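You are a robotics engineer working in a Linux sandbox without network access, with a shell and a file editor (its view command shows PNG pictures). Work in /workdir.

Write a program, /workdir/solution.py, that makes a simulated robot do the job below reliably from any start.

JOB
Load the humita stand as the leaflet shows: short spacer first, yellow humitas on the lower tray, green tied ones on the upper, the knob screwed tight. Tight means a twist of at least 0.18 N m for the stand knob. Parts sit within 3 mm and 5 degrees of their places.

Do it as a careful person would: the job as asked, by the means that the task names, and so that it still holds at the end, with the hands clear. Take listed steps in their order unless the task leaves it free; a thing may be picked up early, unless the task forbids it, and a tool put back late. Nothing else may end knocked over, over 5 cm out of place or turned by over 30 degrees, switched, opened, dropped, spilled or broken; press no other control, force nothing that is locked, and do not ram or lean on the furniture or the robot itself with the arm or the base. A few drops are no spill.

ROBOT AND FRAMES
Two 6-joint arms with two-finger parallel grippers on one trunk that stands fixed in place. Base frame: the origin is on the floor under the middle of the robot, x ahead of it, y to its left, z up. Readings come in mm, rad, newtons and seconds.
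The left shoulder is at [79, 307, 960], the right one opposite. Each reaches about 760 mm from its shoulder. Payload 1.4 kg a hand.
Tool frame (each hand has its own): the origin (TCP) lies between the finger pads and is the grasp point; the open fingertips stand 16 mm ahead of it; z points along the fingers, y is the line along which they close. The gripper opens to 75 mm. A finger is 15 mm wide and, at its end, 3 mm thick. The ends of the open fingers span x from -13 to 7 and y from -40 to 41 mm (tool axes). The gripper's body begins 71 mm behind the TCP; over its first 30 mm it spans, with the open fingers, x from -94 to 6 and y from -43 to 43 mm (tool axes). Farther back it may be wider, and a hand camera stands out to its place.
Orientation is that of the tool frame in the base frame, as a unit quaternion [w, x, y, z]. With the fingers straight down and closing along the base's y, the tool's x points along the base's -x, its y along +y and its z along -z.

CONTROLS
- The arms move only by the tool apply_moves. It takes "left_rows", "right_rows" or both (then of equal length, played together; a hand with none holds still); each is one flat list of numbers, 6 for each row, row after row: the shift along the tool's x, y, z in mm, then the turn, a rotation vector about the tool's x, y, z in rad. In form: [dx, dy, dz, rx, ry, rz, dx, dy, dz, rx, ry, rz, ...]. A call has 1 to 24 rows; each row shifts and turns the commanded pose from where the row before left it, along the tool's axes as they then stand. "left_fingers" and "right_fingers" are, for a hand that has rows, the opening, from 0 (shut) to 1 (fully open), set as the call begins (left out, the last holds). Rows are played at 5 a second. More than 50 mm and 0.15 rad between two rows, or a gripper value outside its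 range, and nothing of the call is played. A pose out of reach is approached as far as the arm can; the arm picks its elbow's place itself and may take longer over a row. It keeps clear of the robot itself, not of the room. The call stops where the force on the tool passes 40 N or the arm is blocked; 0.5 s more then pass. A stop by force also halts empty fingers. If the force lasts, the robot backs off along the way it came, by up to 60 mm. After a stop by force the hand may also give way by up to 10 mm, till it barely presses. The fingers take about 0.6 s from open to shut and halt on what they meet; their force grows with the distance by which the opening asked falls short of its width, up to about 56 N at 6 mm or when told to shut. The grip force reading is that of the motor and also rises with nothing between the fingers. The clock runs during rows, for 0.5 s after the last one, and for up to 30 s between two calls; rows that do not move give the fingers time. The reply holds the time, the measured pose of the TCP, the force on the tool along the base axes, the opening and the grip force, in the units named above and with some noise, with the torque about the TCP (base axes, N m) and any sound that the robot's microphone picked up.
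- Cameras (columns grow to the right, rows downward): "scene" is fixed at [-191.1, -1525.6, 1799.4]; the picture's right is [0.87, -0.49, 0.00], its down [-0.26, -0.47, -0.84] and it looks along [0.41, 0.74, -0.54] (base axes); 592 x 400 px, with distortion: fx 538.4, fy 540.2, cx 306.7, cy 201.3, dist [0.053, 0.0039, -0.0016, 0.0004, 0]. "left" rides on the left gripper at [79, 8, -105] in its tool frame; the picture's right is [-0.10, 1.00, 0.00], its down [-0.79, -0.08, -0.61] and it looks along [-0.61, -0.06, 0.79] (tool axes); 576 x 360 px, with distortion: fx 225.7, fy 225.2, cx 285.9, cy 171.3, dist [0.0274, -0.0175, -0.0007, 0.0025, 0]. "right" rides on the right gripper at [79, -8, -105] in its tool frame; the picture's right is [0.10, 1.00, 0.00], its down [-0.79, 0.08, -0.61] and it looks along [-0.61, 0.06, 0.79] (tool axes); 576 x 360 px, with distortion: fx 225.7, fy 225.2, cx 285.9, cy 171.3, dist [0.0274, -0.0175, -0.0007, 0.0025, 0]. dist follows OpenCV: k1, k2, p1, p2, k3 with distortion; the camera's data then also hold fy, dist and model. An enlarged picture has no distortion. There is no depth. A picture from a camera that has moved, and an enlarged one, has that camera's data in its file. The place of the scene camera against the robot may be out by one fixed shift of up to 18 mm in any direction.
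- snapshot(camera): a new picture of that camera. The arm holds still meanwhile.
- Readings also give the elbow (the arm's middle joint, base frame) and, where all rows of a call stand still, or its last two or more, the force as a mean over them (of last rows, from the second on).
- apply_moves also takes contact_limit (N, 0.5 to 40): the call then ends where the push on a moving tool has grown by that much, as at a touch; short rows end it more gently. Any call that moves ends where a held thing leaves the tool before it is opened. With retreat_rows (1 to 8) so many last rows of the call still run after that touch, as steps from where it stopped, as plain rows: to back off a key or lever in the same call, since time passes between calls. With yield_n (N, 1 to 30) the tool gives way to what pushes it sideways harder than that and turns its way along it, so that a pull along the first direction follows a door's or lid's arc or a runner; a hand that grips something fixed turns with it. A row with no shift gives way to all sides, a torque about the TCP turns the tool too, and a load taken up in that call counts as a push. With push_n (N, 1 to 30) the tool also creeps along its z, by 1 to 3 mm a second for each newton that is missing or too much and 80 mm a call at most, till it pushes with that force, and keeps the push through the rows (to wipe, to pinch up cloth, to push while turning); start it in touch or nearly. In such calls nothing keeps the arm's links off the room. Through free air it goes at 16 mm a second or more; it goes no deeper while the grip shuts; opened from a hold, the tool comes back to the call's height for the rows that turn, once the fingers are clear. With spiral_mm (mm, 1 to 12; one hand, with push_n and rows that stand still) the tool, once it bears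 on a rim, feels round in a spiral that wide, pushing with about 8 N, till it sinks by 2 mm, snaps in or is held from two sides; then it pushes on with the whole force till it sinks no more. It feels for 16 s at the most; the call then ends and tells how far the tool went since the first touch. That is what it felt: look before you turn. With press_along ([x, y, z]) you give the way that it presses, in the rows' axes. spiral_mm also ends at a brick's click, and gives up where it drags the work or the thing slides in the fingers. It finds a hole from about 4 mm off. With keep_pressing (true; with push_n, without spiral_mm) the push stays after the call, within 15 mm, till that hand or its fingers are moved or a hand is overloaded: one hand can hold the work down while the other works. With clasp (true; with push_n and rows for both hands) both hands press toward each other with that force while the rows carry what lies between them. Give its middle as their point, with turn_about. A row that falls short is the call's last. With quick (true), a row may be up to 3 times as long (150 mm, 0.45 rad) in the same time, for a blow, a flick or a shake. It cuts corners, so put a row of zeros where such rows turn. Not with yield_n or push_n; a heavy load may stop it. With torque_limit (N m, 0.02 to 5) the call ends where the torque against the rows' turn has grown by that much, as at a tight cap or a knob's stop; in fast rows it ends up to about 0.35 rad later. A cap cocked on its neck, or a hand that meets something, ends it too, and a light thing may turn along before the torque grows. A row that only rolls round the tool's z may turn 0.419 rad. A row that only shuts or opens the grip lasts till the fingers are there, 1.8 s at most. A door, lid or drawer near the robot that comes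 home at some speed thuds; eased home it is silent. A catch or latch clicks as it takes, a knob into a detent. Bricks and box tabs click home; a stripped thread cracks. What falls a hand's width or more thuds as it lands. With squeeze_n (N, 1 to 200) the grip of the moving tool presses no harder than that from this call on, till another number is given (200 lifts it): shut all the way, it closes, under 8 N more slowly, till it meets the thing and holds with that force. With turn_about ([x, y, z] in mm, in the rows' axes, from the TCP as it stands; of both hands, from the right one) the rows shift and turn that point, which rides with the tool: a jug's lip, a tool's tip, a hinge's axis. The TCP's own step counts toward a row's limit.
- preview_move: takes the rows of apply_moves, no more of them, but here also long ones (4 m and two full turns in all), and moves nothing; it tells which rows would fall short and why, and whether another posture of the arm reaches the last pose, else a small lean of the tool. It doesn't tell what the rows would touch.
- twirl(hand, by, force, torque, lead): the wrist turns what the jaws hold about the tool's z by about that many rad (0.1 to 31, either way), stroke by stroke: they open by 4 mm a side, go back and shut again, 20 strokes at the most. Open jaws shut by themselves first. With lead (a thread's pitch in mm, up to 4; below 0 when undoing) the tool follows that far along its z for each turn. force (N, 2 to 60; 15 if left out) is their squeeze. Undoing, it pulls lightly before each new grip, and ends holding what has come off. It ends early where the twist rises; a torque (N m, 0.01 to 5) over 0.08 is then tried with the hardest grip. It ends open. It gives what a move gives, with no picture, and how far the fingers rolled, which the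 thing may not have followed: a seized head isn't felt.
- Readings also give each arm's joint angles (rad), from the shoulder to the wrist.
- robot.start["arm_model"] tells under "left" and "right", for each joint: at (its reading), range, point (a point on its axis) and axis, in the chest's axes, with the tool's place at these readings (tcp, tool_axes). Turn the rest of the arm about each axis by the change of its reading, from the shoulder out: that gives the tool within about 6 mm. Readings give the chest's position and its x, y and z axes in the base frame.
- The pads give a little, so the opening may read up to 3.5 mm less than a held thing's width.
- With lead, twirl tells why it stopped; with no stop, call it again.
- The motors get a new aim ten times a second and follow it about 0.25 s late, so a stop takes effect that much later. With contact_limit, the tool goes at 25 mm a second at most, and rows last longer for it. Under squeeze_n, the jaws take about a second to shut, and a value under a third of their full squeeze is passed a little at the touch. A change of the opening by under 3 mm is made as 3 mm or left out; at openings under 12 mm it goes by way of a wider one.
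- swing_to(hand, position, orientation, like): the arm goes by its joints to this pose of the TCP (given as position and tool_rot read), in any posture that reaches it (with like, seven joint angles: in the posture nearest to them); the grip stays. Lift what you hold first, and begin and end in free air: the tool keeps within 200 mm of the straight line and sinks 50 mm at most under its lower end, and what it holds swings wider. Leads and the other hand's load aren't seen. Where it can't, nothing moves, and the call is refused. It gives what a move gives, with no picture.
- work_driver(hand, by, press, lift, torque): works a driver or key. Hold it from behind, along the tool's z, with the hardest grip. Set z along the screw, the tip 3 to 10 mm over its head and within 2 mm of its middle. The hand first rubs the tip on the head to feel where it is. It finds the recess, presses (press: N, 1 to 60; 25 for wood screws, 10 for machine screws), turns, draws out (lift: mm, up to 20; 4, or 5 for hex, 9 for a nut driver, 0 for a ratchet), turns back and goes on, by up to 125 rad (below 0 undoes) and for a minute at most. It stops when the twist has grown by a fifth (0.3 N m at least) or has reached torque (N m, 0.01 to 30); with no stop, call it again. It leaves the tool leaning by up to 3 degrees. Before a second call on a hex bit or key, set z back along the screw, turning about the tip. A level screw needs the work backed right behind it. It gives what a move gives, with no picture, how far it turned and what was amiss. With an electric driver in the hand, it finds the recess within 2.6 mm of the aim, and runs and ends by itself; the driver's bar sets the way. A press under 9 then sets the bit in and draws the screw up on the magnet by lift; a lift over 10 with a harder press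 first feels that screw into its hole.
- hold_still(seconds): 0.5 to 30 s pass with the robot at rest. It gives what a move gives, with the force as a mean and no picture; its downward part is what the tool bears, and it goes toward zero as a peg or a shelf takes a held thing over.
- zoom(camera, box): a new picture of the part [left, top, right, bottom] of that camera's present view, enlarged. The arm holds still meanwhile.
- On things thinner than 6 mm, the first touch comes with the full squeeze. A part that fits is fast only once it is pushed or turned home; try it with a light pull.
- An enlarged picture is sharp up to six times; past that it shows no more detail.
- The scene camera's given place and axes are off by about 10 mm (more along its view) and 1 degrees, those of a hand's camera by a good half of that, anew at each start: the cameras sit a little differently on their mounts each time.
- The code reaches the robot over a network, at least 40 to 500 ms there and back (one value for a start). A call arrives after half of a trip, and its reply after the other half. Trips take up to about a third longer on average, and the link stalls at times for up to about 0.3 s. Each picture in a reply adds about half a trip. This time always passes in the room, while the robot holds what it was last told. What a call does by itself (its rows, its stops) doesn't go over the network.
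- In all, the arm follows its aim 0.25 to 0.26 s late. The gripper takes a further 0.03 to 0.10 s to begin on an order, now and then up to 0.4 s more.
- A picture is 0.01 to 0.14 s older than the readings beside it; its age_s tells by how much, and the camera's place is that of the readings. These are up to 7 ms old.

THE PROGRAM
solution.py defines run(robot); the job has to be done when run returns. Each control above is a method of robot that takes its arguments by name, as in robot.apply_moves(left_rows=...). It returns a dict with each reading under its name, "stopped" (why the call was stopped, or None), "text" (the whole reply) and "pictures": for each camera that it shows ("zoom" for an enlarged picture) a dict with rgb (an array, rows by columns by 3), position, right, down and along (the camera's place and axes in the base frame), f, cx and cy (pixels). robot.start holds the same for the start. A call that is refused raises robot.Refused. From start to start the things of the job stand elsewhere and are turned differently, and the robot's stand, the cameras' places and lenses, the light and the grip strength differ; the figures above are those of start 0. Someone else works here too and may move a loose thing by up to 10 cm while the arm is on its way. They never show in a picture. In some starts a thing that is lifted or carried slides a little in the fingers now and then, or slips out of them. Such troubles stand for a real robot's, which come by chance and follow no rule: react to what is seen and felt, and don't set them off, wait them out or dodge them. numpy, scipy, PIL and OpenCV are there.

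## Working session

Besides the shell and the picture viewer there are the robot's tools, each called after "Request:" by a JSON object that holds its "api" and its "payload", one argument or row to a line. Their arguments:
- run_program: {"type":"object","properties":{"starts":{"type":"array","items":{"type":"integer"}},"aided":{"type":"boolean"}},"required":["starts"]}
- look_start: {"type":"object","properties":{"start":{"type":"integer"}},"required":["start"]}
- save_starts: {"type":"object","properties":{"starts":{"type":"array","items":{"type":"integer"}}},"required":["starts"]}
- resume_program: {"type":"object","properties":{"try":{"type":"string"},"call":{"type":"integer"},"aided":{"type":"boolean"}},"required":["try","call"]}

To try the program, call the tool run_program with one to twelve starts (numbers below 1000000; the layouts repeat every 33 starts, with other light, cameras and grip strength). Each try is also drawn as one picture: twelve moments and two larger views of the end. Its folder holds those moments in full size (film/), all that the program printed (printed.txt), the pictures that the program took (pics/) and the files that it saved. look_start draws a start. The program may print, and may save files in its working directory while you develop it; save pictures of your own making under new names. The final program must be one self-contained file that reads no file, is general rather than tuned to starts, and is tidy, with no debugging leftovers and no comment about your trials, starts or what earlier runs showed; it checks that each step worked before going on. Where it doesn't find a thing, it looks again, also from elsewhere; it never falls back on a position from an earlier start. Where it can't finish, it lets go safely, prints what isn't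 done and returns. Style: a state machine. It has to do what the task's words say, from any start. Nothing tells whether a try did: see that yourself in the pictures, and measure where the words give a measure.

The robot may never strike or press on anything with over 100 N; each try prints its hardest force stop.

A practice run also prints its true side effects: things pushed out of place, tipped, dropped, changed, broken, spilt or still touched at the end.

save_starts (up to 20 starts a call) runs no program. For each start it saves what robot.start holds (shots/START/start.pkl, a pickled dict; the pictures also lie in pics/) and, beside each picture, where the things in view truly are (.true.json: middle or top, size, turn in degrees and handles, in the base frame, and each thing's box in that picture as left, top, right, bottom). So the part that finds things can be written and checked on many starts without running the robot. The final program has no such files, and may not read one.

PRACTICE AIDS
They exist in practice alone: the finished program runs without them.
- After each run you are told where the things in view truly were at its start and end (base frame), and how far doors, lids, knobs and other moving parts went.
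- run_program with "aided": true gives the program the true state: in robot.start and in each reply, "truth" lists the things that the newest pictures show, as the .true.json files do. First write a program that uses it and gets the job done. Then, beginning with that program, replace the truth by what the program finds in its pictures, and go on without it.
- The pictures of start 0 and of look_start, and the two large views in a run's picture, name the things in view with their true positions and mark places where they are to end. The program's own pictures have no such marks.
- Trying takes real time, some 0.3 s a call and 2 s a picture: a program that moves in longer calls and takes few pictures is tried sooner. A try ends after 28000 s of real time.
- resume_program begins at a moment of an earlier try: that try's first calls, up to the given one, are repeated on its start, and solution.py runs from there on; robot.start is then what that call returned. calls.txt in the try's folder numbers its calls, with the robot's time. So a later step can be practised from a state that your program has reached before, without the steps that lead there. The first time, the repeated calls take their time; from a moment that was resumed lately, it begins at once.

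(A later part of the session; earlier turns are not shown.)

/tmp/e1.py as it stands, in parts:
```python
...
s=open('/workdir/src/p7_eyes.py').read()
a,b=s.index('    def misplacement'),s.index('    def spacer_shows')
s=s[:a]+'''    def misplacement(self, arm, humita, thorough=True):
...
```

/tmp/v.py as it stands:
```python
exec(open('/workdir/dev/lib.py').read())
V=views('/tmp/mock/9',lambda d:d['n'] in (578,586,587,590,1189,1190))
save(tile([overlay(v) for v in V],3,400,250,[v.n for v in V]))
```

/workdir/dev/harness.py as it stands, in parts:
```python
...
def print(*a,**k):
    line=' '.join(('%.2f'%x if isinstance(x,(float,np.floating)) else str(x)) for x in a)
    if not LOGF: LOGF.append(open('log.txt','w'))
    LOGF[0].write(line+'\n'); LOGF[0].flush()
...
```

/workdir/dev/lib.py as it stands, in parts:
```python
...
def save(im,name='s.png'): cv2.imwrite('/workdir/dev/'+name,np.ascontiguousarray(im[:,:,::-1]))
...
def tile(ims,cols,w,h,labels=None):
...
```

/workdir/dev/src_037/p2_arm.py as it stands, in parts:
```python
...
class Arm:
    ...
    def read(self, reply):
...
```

```bash
cd /workdir; cat src/p9*; cat dev/harness.py
```

```text
# ---------------------------------------------------------------- the job

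MOST_TROUBLES = 14
MOST_SLIDES = 5
MOST_SQUARINGS = 3
MOST_TRANSFERS = 60


def tolerated(humita):
    """The share of the tolerance that a humita may use up; it grows each time that the humita is laid."""
    return 0.66 + 0.05 * humita.tries if humita.tries < 7 else 2.0


class Job:
    """The state machine: each state is a method that returns the next one, or None at the end."""

    def __init__(self, robot):
        self.robot, self.cell = robot, Cell(robot)
        self.world, self.arms = self.cell.world, self.cell.arms
        self.eyes = Eyes(self.cell)
        self.hands = Hands(self.cell, self.eyes)
        self.plan = None
        self.transfer, self.arrives = None, False       # the transfer under way; whether it ends on the stand
        self.pocket = None                              # its target in the top tray's frame, for a humita
        self.calibrated = self.reviewed = self.tight = self.done = False
        self.troubles = self.slides = self.transfers = self.searches = 0

    def advance(self, state):
        try:
            return state()
        except Exception as why:
            print('Trouble:', why)
            self.troubles += 1
            if isinstance(why, Cramped):
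                self.world.margin = max(self.world.margin - 2, -MARGIN)
            return None if state == self.finish else self.recover if self.troubles <= MOST_TROUBLES else self.finish

    def calibrate(self):
        if not self.cell.active:
            self.cell.spread_arms()
        self.calibrated = self.eyes.calibrate()
        if not self.calibrated:
            raise Trouble('the pictures of the trays do not tell how the arms stand')
        return self.survey

    def survey(self):
        """Look over the whole table, and once more from other places if something is not found."""
        views = self.eyes.overviews(OVERVIEW)
        try:
            self.take_stock(views)
        except Unseen:
            self.take_stock(views + self.eyes.overviews(SECOND_OVERVIEW))
        if not self.world.begun:
            self.plan = Plan(self.world, self.arms, choose_spot(self.world, self.arms))
        return self.choose

    def take_stock(self, views):
        """Find all things, on the stand first; the more searches have been in vain, the less has to show of them."""
        lenience = 0.1 * np.clip(self.searches - 1, 0, 5)
        self.searches += 1
        if self.world.begun:
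            self.search_stand(views, lenience)
        self.eyes.take_stock(views, lenience)
        due = self.plan.due() if self.plan and self.world.of('foot') else None
        if due in self.eyes.missing() and due not in HUMITAS:
            self.search_rod(due)
        if self.eyes.missing():
            raise Unseen('cannot find: ' + ', '.join(self.eyes.missing()))
        self.searches = 0

    def search_stand(self, views, lenience):
        """Measure the stand anew, and find what lies loose on it."""
        foot, = self.world.of('foot')
        self.world.things = [t for t in self.world.things if t.on_table or t.fitted]
        self.eyes.follow_stand(views)
        self.eyes.locate_stand(self.cell.nearest_arm(foot.pose[:3, 3]))
        if self.world.top_tray():
            self.eyes.search_top_tray(lenience)
        else:
            self.check_foot()

    def search_rod(self, kind):
        """A part that is due and nowhere else may have dropped down the rod."""
        foot, = self.world.of('foot')
        part = Thing(kind, Plan(self.world, self.arms, foot.pose).targets(kind)[0])
        self.world.things.append(part)
        try:
            self.check_seat(self.cell.nearest_arm(foot.pose[:3, 3]), part)
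        finally:
            if not part.fitted:
                self.world.things.remove(part)

    def choose(self):
        self.transfers += 1
        if self.transfers > MOST_TRANSFERS:
            return self.finish
        if any(humita.overturned for humita in self.world.loose(*HUMITAS)):
            return self.turn_over
        if not self.plan.due():
            return self.review if self.tight else self.tighten
        if self.plan.due() in ('long spacer', 'knob') and not self.reviewed:
            return self.review
        if not self.world.loose('foot'):
            self.plan.spot = self.world.of('foot')[0].pose
        self.transfer, self.arrives = self.plan.next()
        if isinstance(self.transfer, Sweep):
            return self.draw_in
        return self.aim if self.arrives and self.transfer.thing.kind != 'foot' else self.fetch

    def draw_in(self):
        self.hands.draw_in(self.transfer.arm, self.transfer.thing)
        return self.survey

    def turn_over(self):
        """A humita that has landed flat side up is taken off its tray and toppled on the table."""
        humita = next(humita for humita in self.world.loose(*HUMITAS) if humita.overturned)
        transfer = overturning(self.world, self.arms, humita, self.plan.keep_out(humita.kind))
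        if not transfer:
            raise Cramped('no way to turn the %s over' % humita.kind)
        self.hands.take(transfer.arm, humita, transfer.grasp)
        self.hands.lift(transfer.arm)
        self.hands.topple(transfer.arm, transfer.target)
        return self.survey

    def aim(self):
        """Refer the target to the stand as the arm that is to bring the thing sees it."""
        _, arm, thing, _, target = self.transfer
        if thing.kind in HUMITAS:
            self.pocket = inv(level(self.world.top_tray().pose)) @ target
        else:
            self.eyes.locate_rod(arm)
            self.transfer = self.transfer._replace(target=self.world.of('foot')[0].pose @ inv(self.plan.spot) @ target)
        return self.fetch

    def fetch(self):
        """Take the thing. If it sits in the hand so that the arm can't get it to its target, it is set aside."""
        _, arm, thing, grasp, target = self.transfer
        arm.failures.append(level(thing.pose) @ grasp)
        self.hands.take(arm, thing, grasp)
        if thing.kind != 'foot':
            self.hands.lift(arm)
        if thing.kind in HUMITAS and not arm.reaches(shift(z=[4, 10]) @ target @ thing.grasp):
            self.transfer, self.arrives = self.plan.aside(thing), False
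            if not self.transfer:
                raise Trouble('no place to put the %s down' % thing.kind)
        return self.deliver

    def deliver(self):
        _, arm, thing, _, target = self.transfer
        if not self.arrives:
            self.hands.put(arm, target)
        elif thing.kind == 'foot':
            self.hands.slide(arm, target)
        elif thing.kind in HUMITAS:
            self.hands.lay(arm, self.pocket)
        elif thing.kind == 'knob':
            self.hands.start_knob(arm, target)
        else:
            self.hands.thread(arm, target)
        return self.check

    def check(self):
        """See whether the thing has ended where it was to go."""
        _, arm, thing, *_ = self.transfer
        arm.failures.pop()
        self.world.margin = MARGIN
        if not self.arrives:
            self.eyes.locate(arm, thing)
        elif thing.kind == 'foot':
            self.eyes.locate_stand(arm)
            self.slides += 1
            self.check_foot()
        elif thing.kind in HUMITAS:
            self.check_humita(thing)
        elif not self.check_seat(arm, thing):
            raise Trouble('the %s is not on its seat' % thing.kind)
        return self.choose

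    def check_foot(self):
        """The foot is well placed if the job can be done from where it stands about as well as was planned."""
        foot, = self.world.of('foot')
        miss = inv(self.plan.spot) @ foot.pose
        foot.fitted = True
        if max(norm(miss[:2, 3]) / 4, abs(wrap(yaw_of(miss), np.pi / 2)) / deg(5)) > 1:
            here, planned = (rehearse(self.world, self.arms, spot, 130) for spot in (foot.pose, self.plan.spot))
            foot.fitted = here < planned + 2 * self.slides or self.slides >= MOST_SLIDES

    def check_seat(self, arm, part):
        """A part counts as fitted only if it shows on the rod."""
        part.fitted = True
        try:
            seated = self.eyes.is_seated(arm, part)
        finally:
            part.fitted = False
        part.fitted = seated
        return seated

    def check_humita(self, humita):
        """A humita that is not well within the tolerance stays loose, and will be laid again."""
        self.reviewed = False
        share = self.eyes.misplacement(self.cell.nearest_arm(humita.pose[:3, 3]), humita)
        humita.tries += 1
        humita.fitted = share < tolerated(humita)

    def tighten(self):
        tray = self.world.top_tray()
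        arm, *strokes = knob_strokes(self.world, self.arms, upright(*tray.xy, TABLE + STEPS[-1][1]))
        knob, = self.world.of('knob')
        if not self.check_seat(arm, knob):
            raise Trouble('the knob is not on the rod')
        gap = knob.pose[2, 3] - tray.pose[2, 3] - tray.height
        self.hands.screw(arm, upright(*knob.xy, knob.pose[2, 3] - gap), *strokes, gap)
        if self.eyes.knob_gap(arm) > 3:
            raise Trouble('the knob is tight but not down')
        self.tight = True
        return self.review

    def review(self):
        """See whether the humitas on the top tray have kept their places."""
        for humita in self.world.of(HUMITAS[self.plan.due() != 'long spacer']):
            arm = self.cell.nearest_arm(humita.pose[:3, 3])
            if self.eyes.misplacement(arm, humita, thorough=False) > tolerated(humita) + 0.15:
                humita.fitted = False
                return self.choose
        self.done = self.tight
        return self.finish if self.done else self.square_tray

    def square_tray(self):
        """A tray has some play on the rod; it is turned to the middle of that, where its pockets belong."""
        (foot,), tray = self.world.of('foot'), self.world.top_tray()
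        hold = best_grasp(self.world, self.arms, tray)
        if hold and tray.tries < MOST_SQUARINGS:
            arm, grasp = hold
            if self.plan.due() == 'long spacer' and not tray.tries:
                self.eyes.locate_rod(arm)
            self.eyes.locate_stand(arm)
            if abs(wrap(yaw_of(foot.pose) - yaw_of(tray.pose), np.pi / 2)) > deg(0.9):
                tray.tries += 1
                self.hands.turn_tray(arm, tray, grasp, yaw_of(foot.pose))
                return self.square_tray
        self.reviewed = True
        return self.choose

    def resting_places(self, thing):
        """Where a held thing can be put down after a trouble: where it came from, or at a free place."""
        if thing.on_table:
            yield level(thing.pose)
        transfer = self.plan.aside(thing)
        if transfer:
            yield transfer.target

    def free_hand(self):
        arm = self.cell.active
        if arm:
            self.hands.withdraw(arm, self.resting_places(arm.held))

    def recover(self):
        """Get the hand free, and look at everything anew."""
        self.free_hand()
        return self.survey if self.calibrated else self.calibrate

    def finish(self):
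        if not self.done:
            left = [kind for kind, _ in STEPS[self.plan.step() if self.plan else 0:]]
            print('Not done:', ', '.join(left + ['tightening the knob'] * (not self.tight)) or 'the last look')
            self.free_hand()
        self.cell.park()
        return None


def run(robot):
    job = Job(robot)
    state = job.calibrate
    while state:
        state = job.advance(state)


# ======== practice harness
import pickle,time,traceback,io,os,glob,zlib
np.set_printoptions(precision=1,suppress=True,linewidth=200)
NAMES={'steamer stand foot':'foot','steamer tray':'tray','short spacer':'short spacer','long spacer':'long spacer','stand knob':'knob','cheese humita':'yellow humita','sweet humita':'green humita','cheese humita board':'board','sweet humita board':'board'}
def tilt_of(T):
    return np.arccos(np.clip(T[..., 2, 2], -1, 1))


class Spy:
    def __init__(s,robot): s.r=robot; s.n=0; s.start=robot.start; s.Refused=robot.Refused; s.clock=0; s.truth=None; s.last=None
    def __getattr__(s,name):
        f=getattr(s.r,name)
        def call(**k):
            s.n+=1
            rep=f(**k); s.last=rep
            s.clock=rep.get('clock',s.clock)
            if rep.get('truth'): s.truth=rep['truth']
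            odd={a:b for a,b in rep.items() if not a.startswith(('left_','right_','chest','stops so','stopped in')) and 'joints allow' not in a and a not in('clock','text','pictures','truth') and b}
            if odd: print('   [%d %s]'%(s.n,name),odd)
            return rep
        return call
class Pk(pickle.Pickler):
    def persistent_id(s,o):
        if isinstance(o,Spy): return ('robot',)
        if isinstance(o,type) and globals().get(o.__name__) is o and o.__module__==__name__: return ('class',o.__name__)
        if isinstance(o,dict) and 'steel' in o and 'covered' in o: return ('empty',)
        if isinstance(o,dict) and 'text' in o and 'pictures' in o: return ('value',{k:v for k,v in o.items() if k!='pictures'})
        if isinstance(o,np.ndarray) and o.ndim==3 and o.dtype==np.uint8: return ('jpg',cv2.imencode('.jpg',o,[1,97])[1].tobytes())
class Un(pickle.Unpickler):
    def persistent_load(s,p):
        if p[0]=='jpg': return cv2.imdecode(np.frombuffer(p[1],'u1'),1)
        return s.robot if p[0]=='robot' else globals()[p[1]] if p[0]=='class' else {} if p[0]=='empty' else p[1]
def restore(path,robot=None):
    u=Un(open(path,'rb')); u.robot=robot; return u.load()
def show(t,arrives):
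    T=t.target@t.grasp
    print('== %s%s %s tilt %.0f cost %.1f from'%('' if arrives else 'aside ',t.thing.kind,t.arm.side,np.degrees(lean(t.grasp)),t.cost),t.thing.pose[:3,3],'to',t.target[:3,3],'yaw %.0f'%np.degrees(yaw_of(t.target)))
class _VL:
    def append(s,d):
        with open('views.pkl','ab') as f: pickle.dump([d],f)
VLOG=_VL()
LIMIT=7500
_init=View.__init__
def _logged(s,picture,arm=None):
    _init(s,picture,arm)
    if arm:
        import sys
        who=[];f=sys._getframe(1)
        while f and len(who)<5:
            if not f.f_code.co_name.startswith(('<','photograph','run','drive')): who.append(f.f_code.co_name)
            f=f.f_back
        h=arm.held
        VLOG.append(dict(n=arm.robot.n,who=who,jpg=cv2.imencode('.jpg',s.rgb,[1,97])[1].tobytes(),f=s.f,centre=s.centre,given=s.given,side=arm.side,q=s.q,play=s.play,width=s.width,cal=arm.cal.x,colour=arm.table_colour,
            held=h and (h.kind,h.grasp.copy()),things=[(t.kind,t.pose.copy(),t.fitted) for t in JOB.world.things],truth=arm.robot.truth))
View.__init__=_logged
_print=print
LOGF=[]
def print(*a,**k):
    line=' '.join(('%.2f'%x if isinstance(x,(float,np.floating)) else str(x)) for x in a)
    if not LOGF: LOGF.append(open('log.txt','w'))
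    LOGF[0].write(line+'\n'); LOGF[0].flush()
def D(a): return np.degrees(a)
def tline(*keys):
    return ' | '.join('%s %s %g %s'%(t['name'].split()[0][:3]+t['name'].split()[-1][:2],','.join('%g'%c for c in t['centre']),t['yaw'],t.get('tilt') or '') for t in JOB.robot.truth or [] if NAMES.get(t['name']) in keys)
def around(cls,name):
    def deco(f):
        old=getattr(cls,name)
        def new(*a,**k): return f(lambda:old(*a,**k),*a,**k)
        new.__name__=name; setattr(cls,name,new)
    return deco
def dpose(A,B):
    if B is None: return 'NONE'
    X=inv(A)@B; return '%s %s'%(X[:3,3],D(turn_of(X)))
@around(Job,'fetch')
def _(go,s): show(s.transfer,s.arrives); return go()
@around(Job,'draw_in')
def _(go,s):
    t=s.transfer; print('== sweep',t.thing.kind,t.arm.side,t.thing.xy,'to',t.target[:2,3],len(t.path)); return go()
@around(Job,'take_stock')
def _(go,s,views):
    try: return go()
    finally: print('  things',' '.join('%s%s(%.0f,%.0f)'%(t.kind[:2],'*'*int(t.fitted),*t.xy) for t in s.world.things),'missing',s.eyes.missing(),'spot',s.plan and s.plan.spot[:2,3])
@around(Eyes,'calibrate')
def _(go,s):
    r=go(); c=s.calibrator; print('  cal',r,[c.count(a) for a in s.cell.arms],c.sightings and float(np.median(np.abs(c.solve())))); return r
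LAST={}
_measure=measure
def measure(*a,**k):
    r=_measure(*a,**k); LAST['bo']=r[1]; return r
_fit=fit_outline
def fit_outline(*a,**k):
    r=_fit(*a,**k); LAST['fit']=r[1:]; return r
_ft=find_tray
def find_tray(*a,**k):
    r=_ft(*a,**k); LAST['n']=r[1]; return r
_me=match_edges
def match_edges(views,T,*a,**k):
    r=_me(views,T,*a,**k); print('  edges',JOB.robot.n,dpose(T,r[0]),float(r[1])); return r
@around(Eyes,'remeasure')
def _(go,s,arm,t,*a):
    r=go(); print('  meas',arm.robot.n,dpose(t.pose,r),LAST['n'] if t.kind=='tray' else float(LAST['bo'])); return r
@around(Eyes,'inspect')
def _(go,s,arm):
    g=arm.held.grasp; LAST.clear(); go(); print('  inhand',arm.robot.n,dpose(inv(g),inv(arm.held.grasp)) if arm.held.grasp is not g else 'NONE',LAST.get('n',''),np.array(LAST.get('fit',[]))*100,'w',arm.width,'tilt',[t.get('tilt') for t in arm.robot.truth or [] if NAMES.get(t['name'])==arm.held.kind and t.get('tilt')])
@around(Eyes,'sight_top_tray')
def _(go,s,arm):
    t=s.world.top_tray(); T=t.pose; r=go(); print('  tray',arm.robot.n,dpose(T,t.pose if r else None),LAST['n'],'z %.1f tilt %.1f'%(t.pose[2,3]-TABLE,D(tilt_of(t.pose)))); return r
@around(Eyes,'misplacement')
def _(go,s,arm,h,thorough=True):
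    r=go(); X=min(inv(s.world.top_tray().pose@POCKETS)@h.pose,key=lambda X:norm(X[:2,3])); print('  POCKET' if thorough else '  pocket',arm.robot.n,h.pose[:2,3].round(),X[:3,3],float(D(wrap(yaw_of(X),np.pi))),'end %.1f'%(45*abs(X[2,0])),'share',float(r)); return r
@around(Arm,'anchor')
def _(go,s):
    T,was,t=s.tool,s.anchored,s.clock; go()
    if was and s.miss(T)>1: print('  anchor moved',s.robot.n,(s.tool-T)[:3,3],'dt',s.clock-t)
@around(Eyes,'knob_gap')
def _(go,s,arm):
    r=go(); print('  knob gap',float(r),LAST.get('fit'),tline('knob','tray','foot')); return r
@around(Arm,'settle')
def _(go,s,T,*a,**k):
    r=go()
    if not r: print('  unsettled',s.robot.n,apply(s.tool,k.get('point',(0,0,0)))-apply(T,k.get('point',(0,0,0))),D(turn_of(s.tool@inv(T))),'q',np.round(s.q,2).tolist(),'lag',s.lag*1000)
    return r
@around(Arm,'send')
def _(go,s,c,*a,**k):
    r=go()
    if r and 'torque' not in r: print('  send stop',s.robot.n,r[:50],'q',np.round(s.q,2).tolist(),'c',np.round(np.reshape(c,(-1,6))[-1:],2).tolist())
    return r
@around(Hands,'take')
def _(go,s,arm,t,g,*a):
    go(); print('  gripped',arm.robot.n,arm.width,arm.reply[arm.side+'_finger_force'],dpose(inv(g),inv(t.grasp)))
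@around(Hands,'sink')
def _(go,s,arm,seat,z,slack):
    r=go(); now=arm.tool@inv(arm.held.grasp); print('  sink',arm.robot.n,r,round(z-TABLE),now[:3,3]-(*seat[:2,3],z),D(turn_of(now@inv(seat)))); return r
@around(Hands,'roll')
def _(go,s,arm,centre,grasp,a,b,*x,**k):
    r=go()
    if b<a and (a-b>deg(13) or arm.moment[2]>0.15 or r): print('  roll',arm.robot.n,round(D(a-b)),(arm.tool@inv(grasp)-centre)[:3,3],'Mz',float(arm.moment[2]),'w',arm.width,r or '')
    return r
@around(Screwing,'note')
def _(go,s,*a):
    go()
    if s.seated: print('  seated %.2f of %.2f now +%.0f free %.2f'%(s.seated/6.283,s.way/6.283,D(s.turned-s.seated),np.median(s.free)),float(a[1]),s.tight)
@around(Hands,'rub')
def _(go,s,arm,seat,a):
    go(); print('  rubbed',((arm.tool@inv(arm.held.grasp))[:3,3]-(*seat[:2,3],TABLE)))
@around(Hands,'let_go')
def _(go,s,arm,at,rise):
    now=arm.tool@inv(arm.held.grasp); t=s.world.top_tray()
    if arm.held.kind in HUMITAS and at[2,3]>TABLE+20: print('  release',dpose(t.pose@JOB.pocket,now))
    go()
def _traced(name):
    old=getattr(Job,name)
    def new(s):
        try: return old(s)
        except Trouble: raise
        except Exception: print('EXC',traceback.format_exc()[-900:]); raise
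    new.__name__=name; setattr(Job,name,new)
for _n in 'calibrate survey draw_in choose aim fetch deliver check tighten review square_tray recover finish turn_over'.split(): _traced(_n)
def resync(job,robot):
    for arm in job.arms:
        try: arm.read(robot.start)
        except Exception as e: pass
        arm.anchored=False
def drive(robot,resume=None,first=None,stop=None):
    global JOB
    t0=time.time()
    spy=Spy(robot)
    if resume:
        d=restore(glob.glob('/workdir/runs/'+resume)[0],spy); JOB=d['job']; spy.n=d['n']; spy.start=d['start']; spy.first=robot.start; upgrade(JOB); state=getattr(JOB,d['state'])
    else:
        JOB=Job(spy); state=JOB.calibrate
    job=JOB
    try:
        if first: state=first(job) 
        while state:
            if state.__name__ not in('aim','fetch','check'): Pk(open('ck_%04d.pkl'%spy.n,'wb')).dump(dict(job=job,n=spy.n,state=state.__name__,start={'pictures':{k:{a:b for a,b in v.items() if a!='rgb'} for k,v in spy.start['pictures'].items()}}))
            if state.__name__ not in('aim','fetch','deliver','check'): print('#### call %d t=%.0f real %.0f cpu %.0f %s'%(spy.n,spy.clock,time.time()-t0,time.process_time(),state.__name__))
            if stop and stop(job,state) or time.time()-t0>LIMIT: break
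            state=job.advance(state) if hasattr(job,'advance') else state()
        Pk(open('end_%04d.pkl'%spy.n,'wb')).dump(dict(job=job,n=spy.n,state='choose',start={'pictures':{k:{a:b for a,b in v.items() if a!='rgb'} for k,v in spy.start['pictures'].items()}}))
    except Exception:
        print(traceback.format_exc()[-900:])
    finally:
        print('#### end call %d t=%.0f real %.0f done %s troubles %d'%(spy.n,spy.clock,time.time()-t0,job.done,job.troubles))
@around(Hands,'turn_tray')
def _(go,s,arm,tray,g,yaw):
    print('== square',arm.side,'tilt %.0f'%D(lean(g)),'miss',float(D(wrap(yaw-yaw_of(tray.pose),np.pi/2))),tline('foot','tray')); go()
def upgrade(job):
    job.__dict__.setdefault('reviewed',False)
    for a in job.arms: a.__dict__.setdefault('failures',[np.eye(4)])
    for t in job.world.things: t.__dict__.setdefault('tries',t.__dict__.get('layings',0))

    job.world.__dict__.setdefault('margin',MARGIN)
    for t in job.world.things: t.__dict__.setdefault('overturned',False)
@around(Hands,'is_caught')
def _(go,s,arm):
    ends=[]; g=arm.glide
    def glide(*a,**k): g(*a,**k); ends.append(arm.tool[:3,3])
    arm.glide=glide
    try: r=go()
    finally: del arm.glide
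    print('  caught',arm.robot.n,r,float(norm(ends[0]-ends[1]))); return r
PROBE_SPAN=False
@around(Hands,'enters')
def _(go,s,arm,seat):
    r=go()
    if PROBE_SPAN and arm.held.kind=='knob' and r:
        s.is_caught(arm); s.sink(arm,seat,TABLE+ROD_TOP-8.5,3.0)
    return r

@around(Hands,'topple')
def _(go,s,arm,target):
    print('== topple',arm.side,'lean %.0f'%D(lean(arm.held.grasp)),target[:3,3],'pitch %.0f'%D(tilt_of(target)),'q',np.round(arm.cal.joints(target@arm.held.grasp),2).tolist()); go()
```

```bash
cd /workdir; for s in 129 135 136; do echo == $s; ls runs/039_start$s; cat runs/039_start$s/printed.txt | uniq -c; wc -l runs/039_start$s/calls.txt; ls runs/039_start$s/pics | wc -l; ls runs/039_start$s/film; done; head -c 1500 runs/039_start129/calls.txt; ls runs/039_start129/pics | head; cat runs/039_start129/pics/$(ls runs/039_start129/pics | grep json | sed -n 20p); cat dev/lib.py; cat dev/v.py; cat dev/ck.py
```

```text
== 129
calls.txt
film
film.png
pics
printed.txt
solution.py
      1 Trouble: the green humita is not in the hand
     14 Trouble: cannot find: green humita
      1 Not done: short spacer, tray, yellow humita, long spacer, tray, green humita, knob, tightening the knob
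932 runs/039_start129/calls.txt
1138
00_0s.png
01_44s.png
02_86s.png
03_130s.png
04_219s.png
05_315s.png
06_498s.png
07_697s.png
08_907s.png
09_1065s.png
10_1251s.png
11_1416s.png
== 135
calls.txt
film
film.png
pics
printed.txt
solution.py
      1 Trouble: the knob is not where it was
     14 Trouble: cannot find: knob
      1 Not done: knob, tightening the knob
1934 runs/039_start135/calls.txt
2038
00_0s.png
01_56s.png
02_151s.png
03_275s.png
04_431s.png
05_670s.png
06_1028s.png
07_1269s.png
08_1567s.png
09_1928s.png
10_2640s.png
11_3029s.png
== 136
calls.txt
film
film.png
pics
printed.txt
solution.py
      1 Trouble: the short spacer sticks on the rod
     14 Trouble: no way to move the knob
      1 Not done: knob, tightening the knob
1210 runs/039_start136/calls.txt
1064
00_0s.png
01_42s.png
02_107s.png
03_184s.png
04_295s.png
05_419s.png
06_641s.png
07_883s.png
08_1089s.png
09_1275s.png
10_1570s.png
11_1803s.png
1 0.8 s swing_to
2 3.5 s apply_moves
3 4.3 s swing_to
4 7.5 s apply_moves
5 10.1 s apply_moves
6 10.2 s zoom
7 10.4 s zoom
8 12.9 s apply_moves
9 13.0 s zoom
10 13.1 s zoom
11 13.3 s zoom
12 16.5 s apply_moves
13 16.6 s zoom
14 16.8 s zoom
15 17.0 s zoom
16 17.3 s zoom
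17 19.6 s apply_moves
18 19.7 s zoom
19 19.9 s zoom
20 20.1 s zoom
21 23.0 s apply_moves
22 25.6 s apply_moves
23 25.7 s zoom
24 25.9 s zoom
25 26.0 s zoom
26 28.7 s apply_moves
27 28.8 s zoom
28 28.9 s zoom
29 29.1 s zoom
30 32.4 s apply_moves
31 32.5 s zoom
32 32.6 s zoom
33 32.9 s zoom
34 35.5 s apply_moves
35 35.5 s zoom
36 35.7 s zoom
37 44.1 s apply_moves
38 44.2 s zoom
39 47.7 s apply_moves
40 47.8 s zoom
41 50.8 s apply_moves
42 50.9 s zoom
43 54.3 s apply_moves
44 54.5 s zoom
45 58.1 s apply_moves
46 58.2 s zoom
47 61.4 s apply_moves
48 61.5 s zoom
49 65.5 s apply_moves
50 65.7 s zoom
51 68.5 s apply_moves
52 68.5 s zoom
53 72.4 s apply_moves
54 72.5 s zoom
55 76.2 s apply_moves
56 76.2 s zoom
57 79.9 s apply_moves
58 82.9 s apply_moves
59 86.1 s apply_moves
60 86.2 s zoom
61 89.3 s apply_moves
62 89.4 s zoom
63 92.5 s apply_moves
64 92.6 s zoom
65 95.6 s apply_moves
66 95.8 s zoom
67 99.0 s apply_moves
68 99.1 s zoom
69 103.0 s apply_moves
70 103.1 s zoom
71 106.3 s apply_moves
72 106.5 s zoom
73 110.3 s apply_moves
74 114.0 s apply_moves
75 114.0 s zoom
76 118.7 s apply_moves
77 118.8 s zoom
78 122.1 s apply_moves
79 122.2 s zoom
80 127.0 s apply_moves
81 127.1 s zoom
82 127.2 s zoom
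83 129.7 s apply000_left.json
000_left.png
000_right.json
000_right.png
000_scene.json
000_scene.png
007_zoom.json
007_zoom.png
008_zoom.json
008_zoom.png
{"position": [317.0, 408.4, 1077.8], "right": [0.0015, 0.9995, 0.0336], "down": [0.5061, -0.0297, 0.862], "along": [0.8625, 0.0157, -0.5058], "f": 396.1, "cx": 54.8, "cy": 307.6, "age_s": 0.032}import glob,pickle,sys,json,time
for _f in sorted(glob.glob('/workdir/src/p*.py')): exec(compile(open(_f).read(),_f,'exec'))
np.set_printoptions(precision=2,suppress=True,linewidth=170)
def save(im,name='s.png'): cv2.imwrite('/workdir/dev/'+name,np.ascontiguousarray(im[:,:,::-1]))
def gridded(v,plane,xs,ys,cell,step=10,lab=2):
    im=v.flatten(v.rgb,plane,np.arange(*xs,cell),np.arange(*ys,cell)); ov=im.copy()
    for x in range(int(np.ceil(xs[0]/step))*step,xs[1],step):
        u=int(round((x-xs[0])/cell)); cv2.line(ov,(u,0),(u,im.shape[0]),(255,255,0) if x else (255,0,0),1)
        if x%(lab*step)==0: cv2.putText(im,str(x),(u+2,12),0,.4,(255,255,0),1); cv2.putText(ov,str(x),(u+2,12),0,.4,(255,255,0),1)
    for y in range(int(np.ceil(ys[0]/step))*step,ys[1],step):
        u=int(round((y-ys[0])/cell)); cv2.line(ov,(0,u),(im.shape[1],u),(255,255,0) if y else (255,0,0),1)
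        if y%(lab*step)==0: cv2.putText(im,str(y),(2,u-2),0,.4,(255,255,0),1); cv2.putText(ov,str(y),(2,u-2),0,.4,(255,255,0),1)
    return cv2.addWeighted(im,.72,ov,.28,0)
class FakeArm:
    def __init__(s,side,x): s.side=side; s.cal=Calibration(side,x); s.failures=[]
def undump(d,arms):
    v=View.__new__(View); v.rgb=d['rgb']; v.f=d['f']; v.centre=d['centre']; v.size=np.array(v.rgb.shape[1::-1]); v.given=d['given']; v.arm=arms[d['side']]; v.q=d['q']; v.play=d['play']; v.width=d['width']; v.layers={}; v.screens=[]; v.update(); return v
def loadrun(name):
    D=pickle.load(open(f'/workdir/runs/{name}/log.pkl','rb')); D['arms']={s:FakeArm(s,x) for s,x in D['cal'].items()}
    D['views']=[(l[0],undump(l[1],D['arms']))+tuple(l[2:]) for l in D['log']]
    for a in D['arms'].values(): a.table_colour=table_colour([v[1] for v in D['views'] if v[0]=='survey' and v[1].arm is a])
    tt=np.array([T[:2,3] for k,T in D['truth'] if k=='tray']); mm=np.array([m[0][:2,3] for m in D['markers']])
    if len(mm)==2:
        tt=tt[np.argsort(tt[:,1])]; mm=mm[np.argsort(mm[:,1])]; ang=lambda p:np.arctan2(*(p[1]-p[0])[::-1])
        D['fix']=shift(*mm.mean(0))@spin(2,ang(mm)-ang(tt))@shift(*-tt.mean(0))
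    return D
def draw(v,T,clouds,im=None,col=(255,0,0),scale=1):
    im=cv2.resize(v.rgb,None,fx=scale,fy=scale,interpolation=cv2.INTER_CUBIC) if im is None else im
    for c in clouds:
        for p in (v.project(outline(v,apply(T,c),90)[0])+.5)*scale-.5: cv2.circle(im,(int(p[0]*8),int(p[1]*8)),5,col,-1,cv2.LINE_AA,3)
    return im
def tile(ims,cols,w,h,labels=None):
    out=[]
    for i,im in enumerate(ims):
        s=min(w/im.shape[1],h/im.shape[0]); im=cv2.resize(im,None,fx=s,fy=s,interpolation=cv2.INTER_CUBIC if s>1 else cv2.INTER_AREA)
        if im.ndim==2: im=np.dstack([im]*3)
        c=np.zeros((h,w,3),np.uint8); c[:im.shape[0],:im.shape[1]]=im[:h,:w]
        if labels: cv2.putText(c,str(labels[i]),(3,13),0,0.42,(255,255,0),1)
        out.append(c)
    while len(out)%cols: out.append(np.zeros((h,w,3),np.uint8))
    return np.vstack([np.hstack(out[i:i+cols]) for i in range(0,len(out),cols)])
def vlog(run):
    f=open((run if run[0]=='/' else (glob.glob(f'/workdir/runs/{run}') or sorted(glob.glob(f'/workdir/runs/{run}*')))[0])+'/views.pkl','rb'); out=[]
    while True:
        try: out+=pickle.load(f)
        except (EOFError,pickle.UnpicklingError): return out
def views(run,keep=lambda d:True):
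    out=[]
    for d in filter(keep,vlog(run)):
        a=FakeArm(d['side'],d['cal']); a.table_colour=d['colour']
        d['rgb']=cv2.imdecode(np.frombuffer(d['jpg'],'u1'),1)
        v=undump(d,{d['side']:a}); v.n=d['n']; v.who=d['who']; v.held=d['held']; v.truth=d['truth']
        v.world=World()
        for k,T,f in d['things']:
            t=Thing(k,T); t.fitted=f; v.world.things.append(t)
        out.append(v)
    return out
FULL={k:[c for c,_,_ in p] for k,p in OUTLINES.items()}
for k,h in (('short spacer',22),('long spacer',36)): FULL[k]=FULL[k]+[np.vstack([ring(12,0),ring(12,h)])]
FULL['foot']=FULL['foot']+[np.vstack([ring(4,130),ring(4,144),ring(3,146)])]
FULL['tray']=FULL['tray']+[np.vstack([ring(13.5,3),ring(13.5,30)])]
def overlay(v,scale=1):
    im=cv2.resize(v.rgb,None,fx=scale,fy=scale,interpolation=cv2.INTER_CUBIC)
    held=v.held and v.tool@inv(v.held[1])
    for t in v.world.things:
        if t.kind!='board' and v.depth(apply(t.pose,t.rim())).min()>20 and not (v.held and t.kind==v.held[0] and norm(t.xy-held[:2,3])<15): draw(v,t.pose,FULL[t.kind],im,(255,0,0),scale)
    if v.held and v.held[0]!='foot': draw(v,held,FULL[v.held[0]],im,(0,255,255),scale)
    for s in(1,-1):
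        for p in (v.project(apply(v.tool,finger_points(v.width,s)[:5]))+.5)*scale-.5: cv2.circle(im,(int(p[0]),int(p[1])),2,(255,255,0),-1)
    return im
def scatter(x,y,c,big,xr,yr,name,w=600,h=170):
    im=np.full((h,w,3),255,'u1'); P=lambda a,b:(int((a-xr[0])/(xr[1]-xr[0])*w),int((yr[1]-b)/(yr[1]-yr[0])*h))
    cv2.line(im,P(xr[0],0),P(xr[1],0),(0,0,0)); cv2.rectangle(im,(0,0),(w-1,h-1),(0,0,0))
    for a,b,k,g in zip(x,y,c,big):
        col=cv2.applyColorMap(np.uint8([[np.clip(k,0,1)*255]]),cv2.COLORMAP_JET)[0,0][::-1].tolist()
        cv2.drawMarker(im,P(a,b),(0,0,0),cv2.MARKER_TILTED_CROSS,10,2) if g else cv2.circle(im,P(a,b),2,col,-1)
    cv2.putText(im,'%s %s'%(name,yr),(3,13),0,.45,(0,0,0)); return im
exec(open('/workdir/dev/lib.py').read())
V=[v for v in views(sys.argv[1]) if any(int(a.split('-')[0])<=v.n<=int(a.split('-')[-1]) or a in v.who for a in sys.argv[3:] if a[0].isdigit()) or any(a in v.who[:1] for a in sys.argv[3:])]
cols=int(sys.argv[2]); w=min(576,1440//cols)
save(tile([overlay(v) for v in V],cols,w,w*5//8,[f'{v.n} {v.arm.side[0]} '+'<'.join(v.who[:2]) for v in V]))
# load checkpoints offline
import glob,pickle,sys
exec(open('/workdir/solution.py').read().split('def run(robot):\n    drive')[0] if False else open('/workdir/solution.py').read())
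import builtins; print=builtins.print
```

```bash
cd /workdir; cat > dev/pp.py <<'E'
# python dev/pp.py RUN COLS n n-m ... : raw pictures of a run -> dev/s.png
exec(open('/workdir/dev/lib.py').read())
run=sys.argv[1]; cols=int(sys.argv[2])
fs=sorted(glob.glob(f'/workdir/runs/{run}/pics/*_zoom.png'),key=lambda f:int(f.split('/')[-1].split('_')[0]))
n=lambda f:int(f.split('/')[-1].split('_')[0])
fs=[f for f in fs if any(int(a.split('-')[0])<=n(f)<=int(a.split('-')[-1]) for a in sys.argv[3:])]
w=min(576,1440//cols)
save(tile([cv2.imread(f)[:,:,::-1] for f in fs],cols,w,w*5//8,[n(f) for f in fs]))
E
sed -n 120,215p runs/039_start129/calls.txt | awk '{printf "%s:%s:%s ",$1,$2,substr($4,1,1)}'; echo; ls runs/039_start129/pics | grep png | sed 's/_zoom.png//' | sort -n | sed -n 60,150p | tr '\n' ' '; python dev/pp.py 039_start129 5 105-175
```

```text
120:212.7:a 121:212.8:z 122:213.0:z 123:215.4:a 124:215.5:z 125:215.7:z 126:218.8:a 127:218.9:z 128:219.0:z 129:221.5:a 130:221.6:z 131:221.7:z 132:224.6:a 133:227.2:a 134:227.3:z 135:227.5:z 136:230.0:a 137:230.1:z 138:230.2:z 139:233.3:a 140:233.4:z 141:233.5:z 142:236.0:a 143:236.1:z 144:236.3:z 145:247.2:a 146:247.3:z 147:247.5:z 148:250.1:a 149:250.2:z 150:250.4:z 151:253.6:a 152:253.7:z 153:253.9:z 154:258.2:a 155:258.3:z 156:258.5:z 157:263.0:a 158:263.2:z 159:263.4:z 160:266.2:a 161:269.6:a 162:269.8:z 163:269.9:z 164:272.6:a 165:272.7:z 166:272.8:z 167:276.3:a 168:276.4:z 169:276.6:z 170:280.8:a 171:280.9:z 172:281.0:z 173:285.3:a 174:285.4:z 175:285.6:z 176:298.9:a 177:300.9:a 178:303.5:a 179:303.6:z 180:303.8:z 181:306.2:a 182:306.3:z 183:306.5:z 184:309.6:a 185:309.6:z 186:309.8:z 187:312.3:a 188:312.4:z 189:312.5:z 190:315.4:a 191:318.1:a 192:318.4:z 193:318.5:z 194:321.0:a 195:321.1:z 196:321.2:z 197:324.3:a 198:324.4:z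 199:324.5:z 200:327.0:a 201:327.1:z 202:327.2:z 203:337.6:a 204:337.8:z 205:338.0:z 206:340.6:a 207:340.7:z 208:340.9:z 209:344.1:a 210:344.2:z 211:344.4:z 212:348.6:a 213:348.7:z 214:348.9:z 215:353.4:a 
121 123 124 128 131 136 144 145 147 148 151 152 154 155 158 159 161 162 165 166 168 169 172 173 175 176 178 179 181 182 185 186 189 190 192 193 195 196 199 200 202 203 208 209 211 212 214 215 217 218 222 223 225 226 228 229 231 232 235 236 238 239 241 242 244 245 247 248 252 253 255 256 258 259 261 262 265 266 270 271 273 274 277 278 280 281 284 285 287 288 290 
```

View /workdir/dev/s.png

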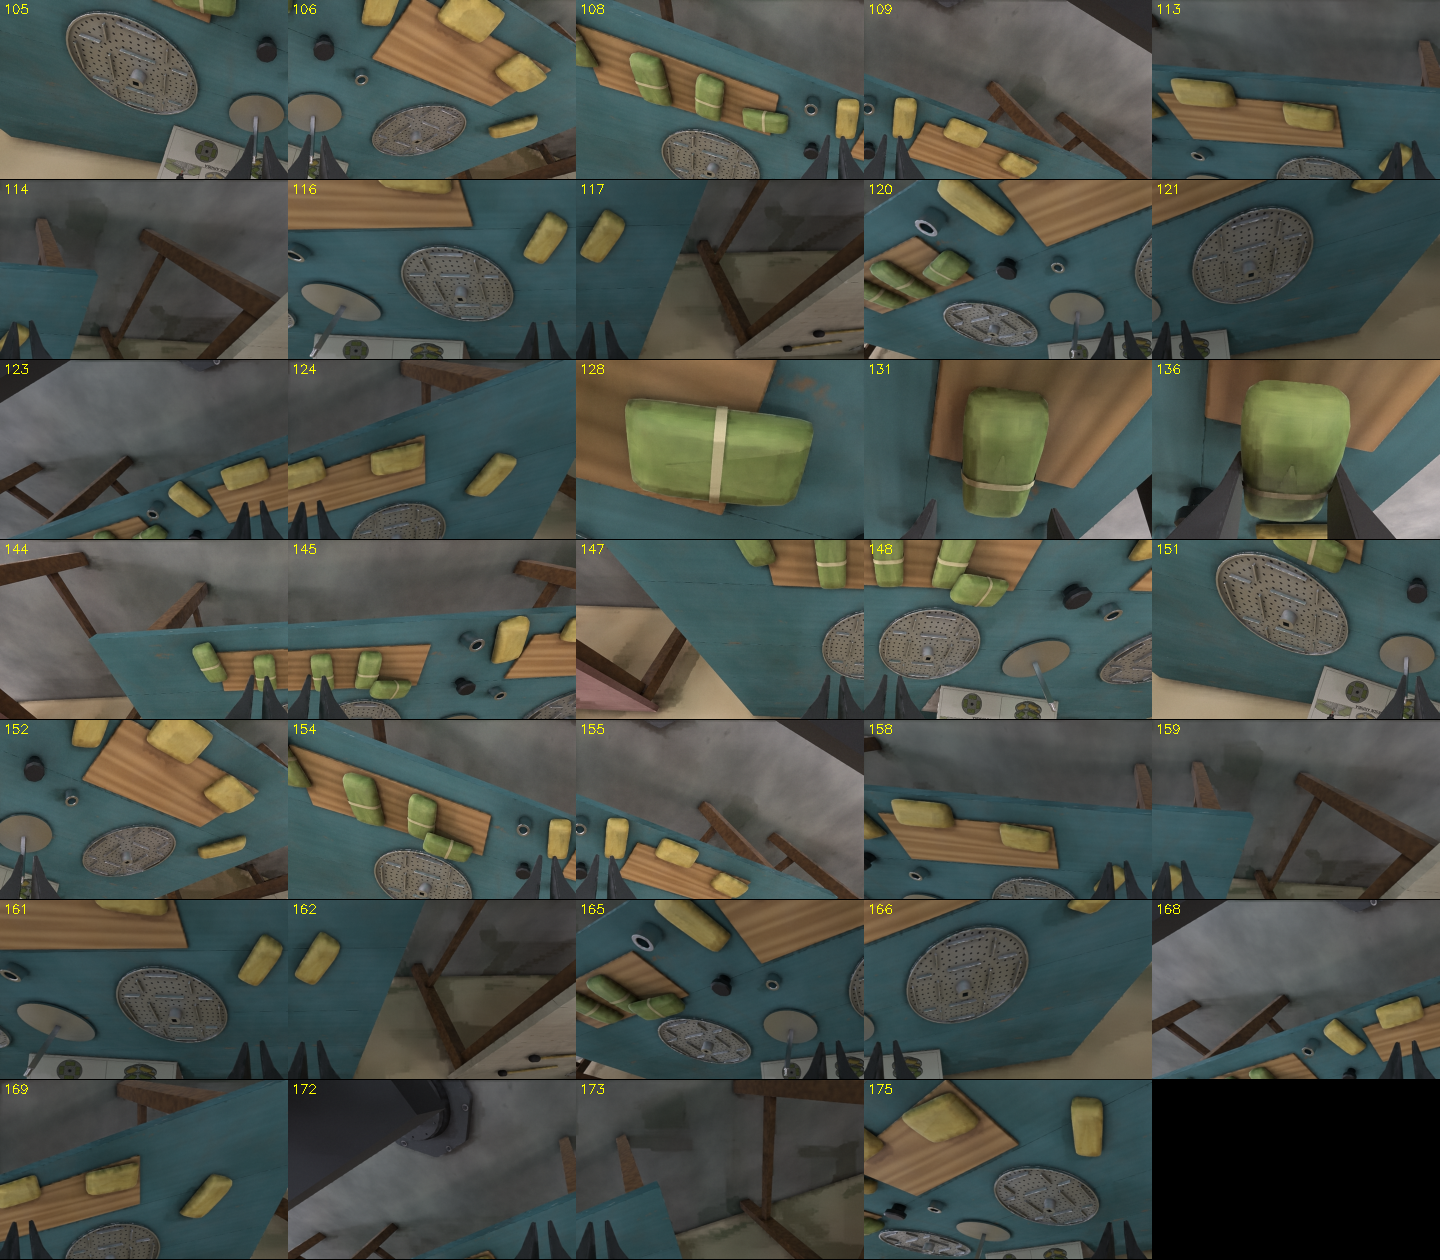

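```bash
cd /workdir; python - <<'E'
exec(open('/workdir/dev/lib.py').read())
fs=sorted(glob.glob('runs/039_start136/film/*.png'))
ims=[cv2.imread(f)[:,:,::-1] for f in fs]
print(ims[0].shape)
save(tile([ims[k] for k in (0,3,4,5,6,11)],2,720,480,[fs[k].split('/')[-1] for k in (0,3,4,5,6,11)]))
E
cat dev/a65.py; cat dev/mocks.sh; ls dev | tr '\n' ' '
```

```text
(400, 640, 3)
__name__='x'
exec(open('/workdir/dev/lay.py').read())
import time
class FA:
    def __init__(s,side,far=0):
        s.side=side; x=np.zeros(len(Calibration.SPREAD)); x[3]=-far/15; s.cal=Calibration(side,x); s.held=None; s.weight=0; s.failures=[]
    reaches=Arm.reaches; leant=Arm.leant
TR=[]
_n=Plan.next
def nx(s):
    try: r=_n(s)
    except Trouble as e: TR.append('!'+str(e)); raise
    t,f=r; TR.append(f"{'' if f else '~'}{t.thing.kind[:2]}{t.arm.side[0].upper()}{'SWEEP%.0f'%remoteness(t.target[:2,3]) if isinstance(t,Sweep) else ''}:{t.cost:.1f}"); return r
Plan.next=nx
_r=rehearse
def rehearse(w,arms,spot,limit):
    TR.clear(); t0=time.time(); c=_r(w,arms,spot,limit); print('  ',spot[:2,3],'%.0f %.1fs'%(c,time.time()-t0),' '.join(TR),flush=True); return c
for n in map(int,sys.argv[2:]):
    print(n); choose_spot(layout(n),[FA('right',float(sys.argv[1])),FA('left',float(sys.argv[1]))])
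#!/bin/bash
# dev/mocks.sh "layouts" slip moves
cd /workdir; echo $1 | tr ' ' '\n' | OMP_NUM_THREADS=1 xargs -P2 -I{} python dev/mock.py {} $2 $3 2>&1 | tail -5
for l in $1; do echo "$l: $(grep -c '^==' /tmp/mock/$l/log.txt) tr $(grep -c '\*\* ' /tmp/mock/$l/log.txt) ev $(grep -E '#### (end|stack|cpu)' /tmp/mock/$l/log.txt | cut -c6- | sed -e "s/'//g" -e 's/short spacer, tray, long spacer, tray, knob/ALL/' | paste -sd' ')"; grep -E 'Trouble|EXC|Not done' /tmp/mock/$l/log.txt | cut -c1-70 | sort | uniq -c | sed 's/  */ /g;s/Trouble: //' | paste -sd';' | cut -c1-400; done
a10.py a11.py a12.py a13.py a14.py a15.py a16.py a17.py a18.py a19.py a2.py a20.py a21.py a22.py a23.py a24.py a25.py a26.py a27.py a28.py a29.py a3.py a30.py a31.py a4.py a40.py a41.py a5.py a50.py a6.py a60.py a61.py a62.py a63.py a64.py a65.py a66.py a7.py a70.py a71.py a72.py a73.py a74.py a75.py a76.py a77.py a78.py a79.py a8.py a80.py a81.py a82.py a83.py a9.py a90.py a91.py a92.py a93.py a94.py a95.py a96.py a97.py base.py build.sh cal.pkl ck.py cl.sh e1.py e2.py e3.py e4.py e5.py e6.py e60.py e6base.py e7.py e8.py e9.py edit61.py edit62.py edit63.py edit90.py final.py final_039.py forced.py geo.py harness.py judge.py lay.py lib.py m0.png m1.png mem.py mock.py mocks.sh mont.py pl.sh pl1.txt pl2.txt plan.py pp.py pr.py s.png sheet.py src_028 src_029 src_033 src_035 src_037 sub.py top.py tp.py tr.py tt.py v.py x.py 
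```

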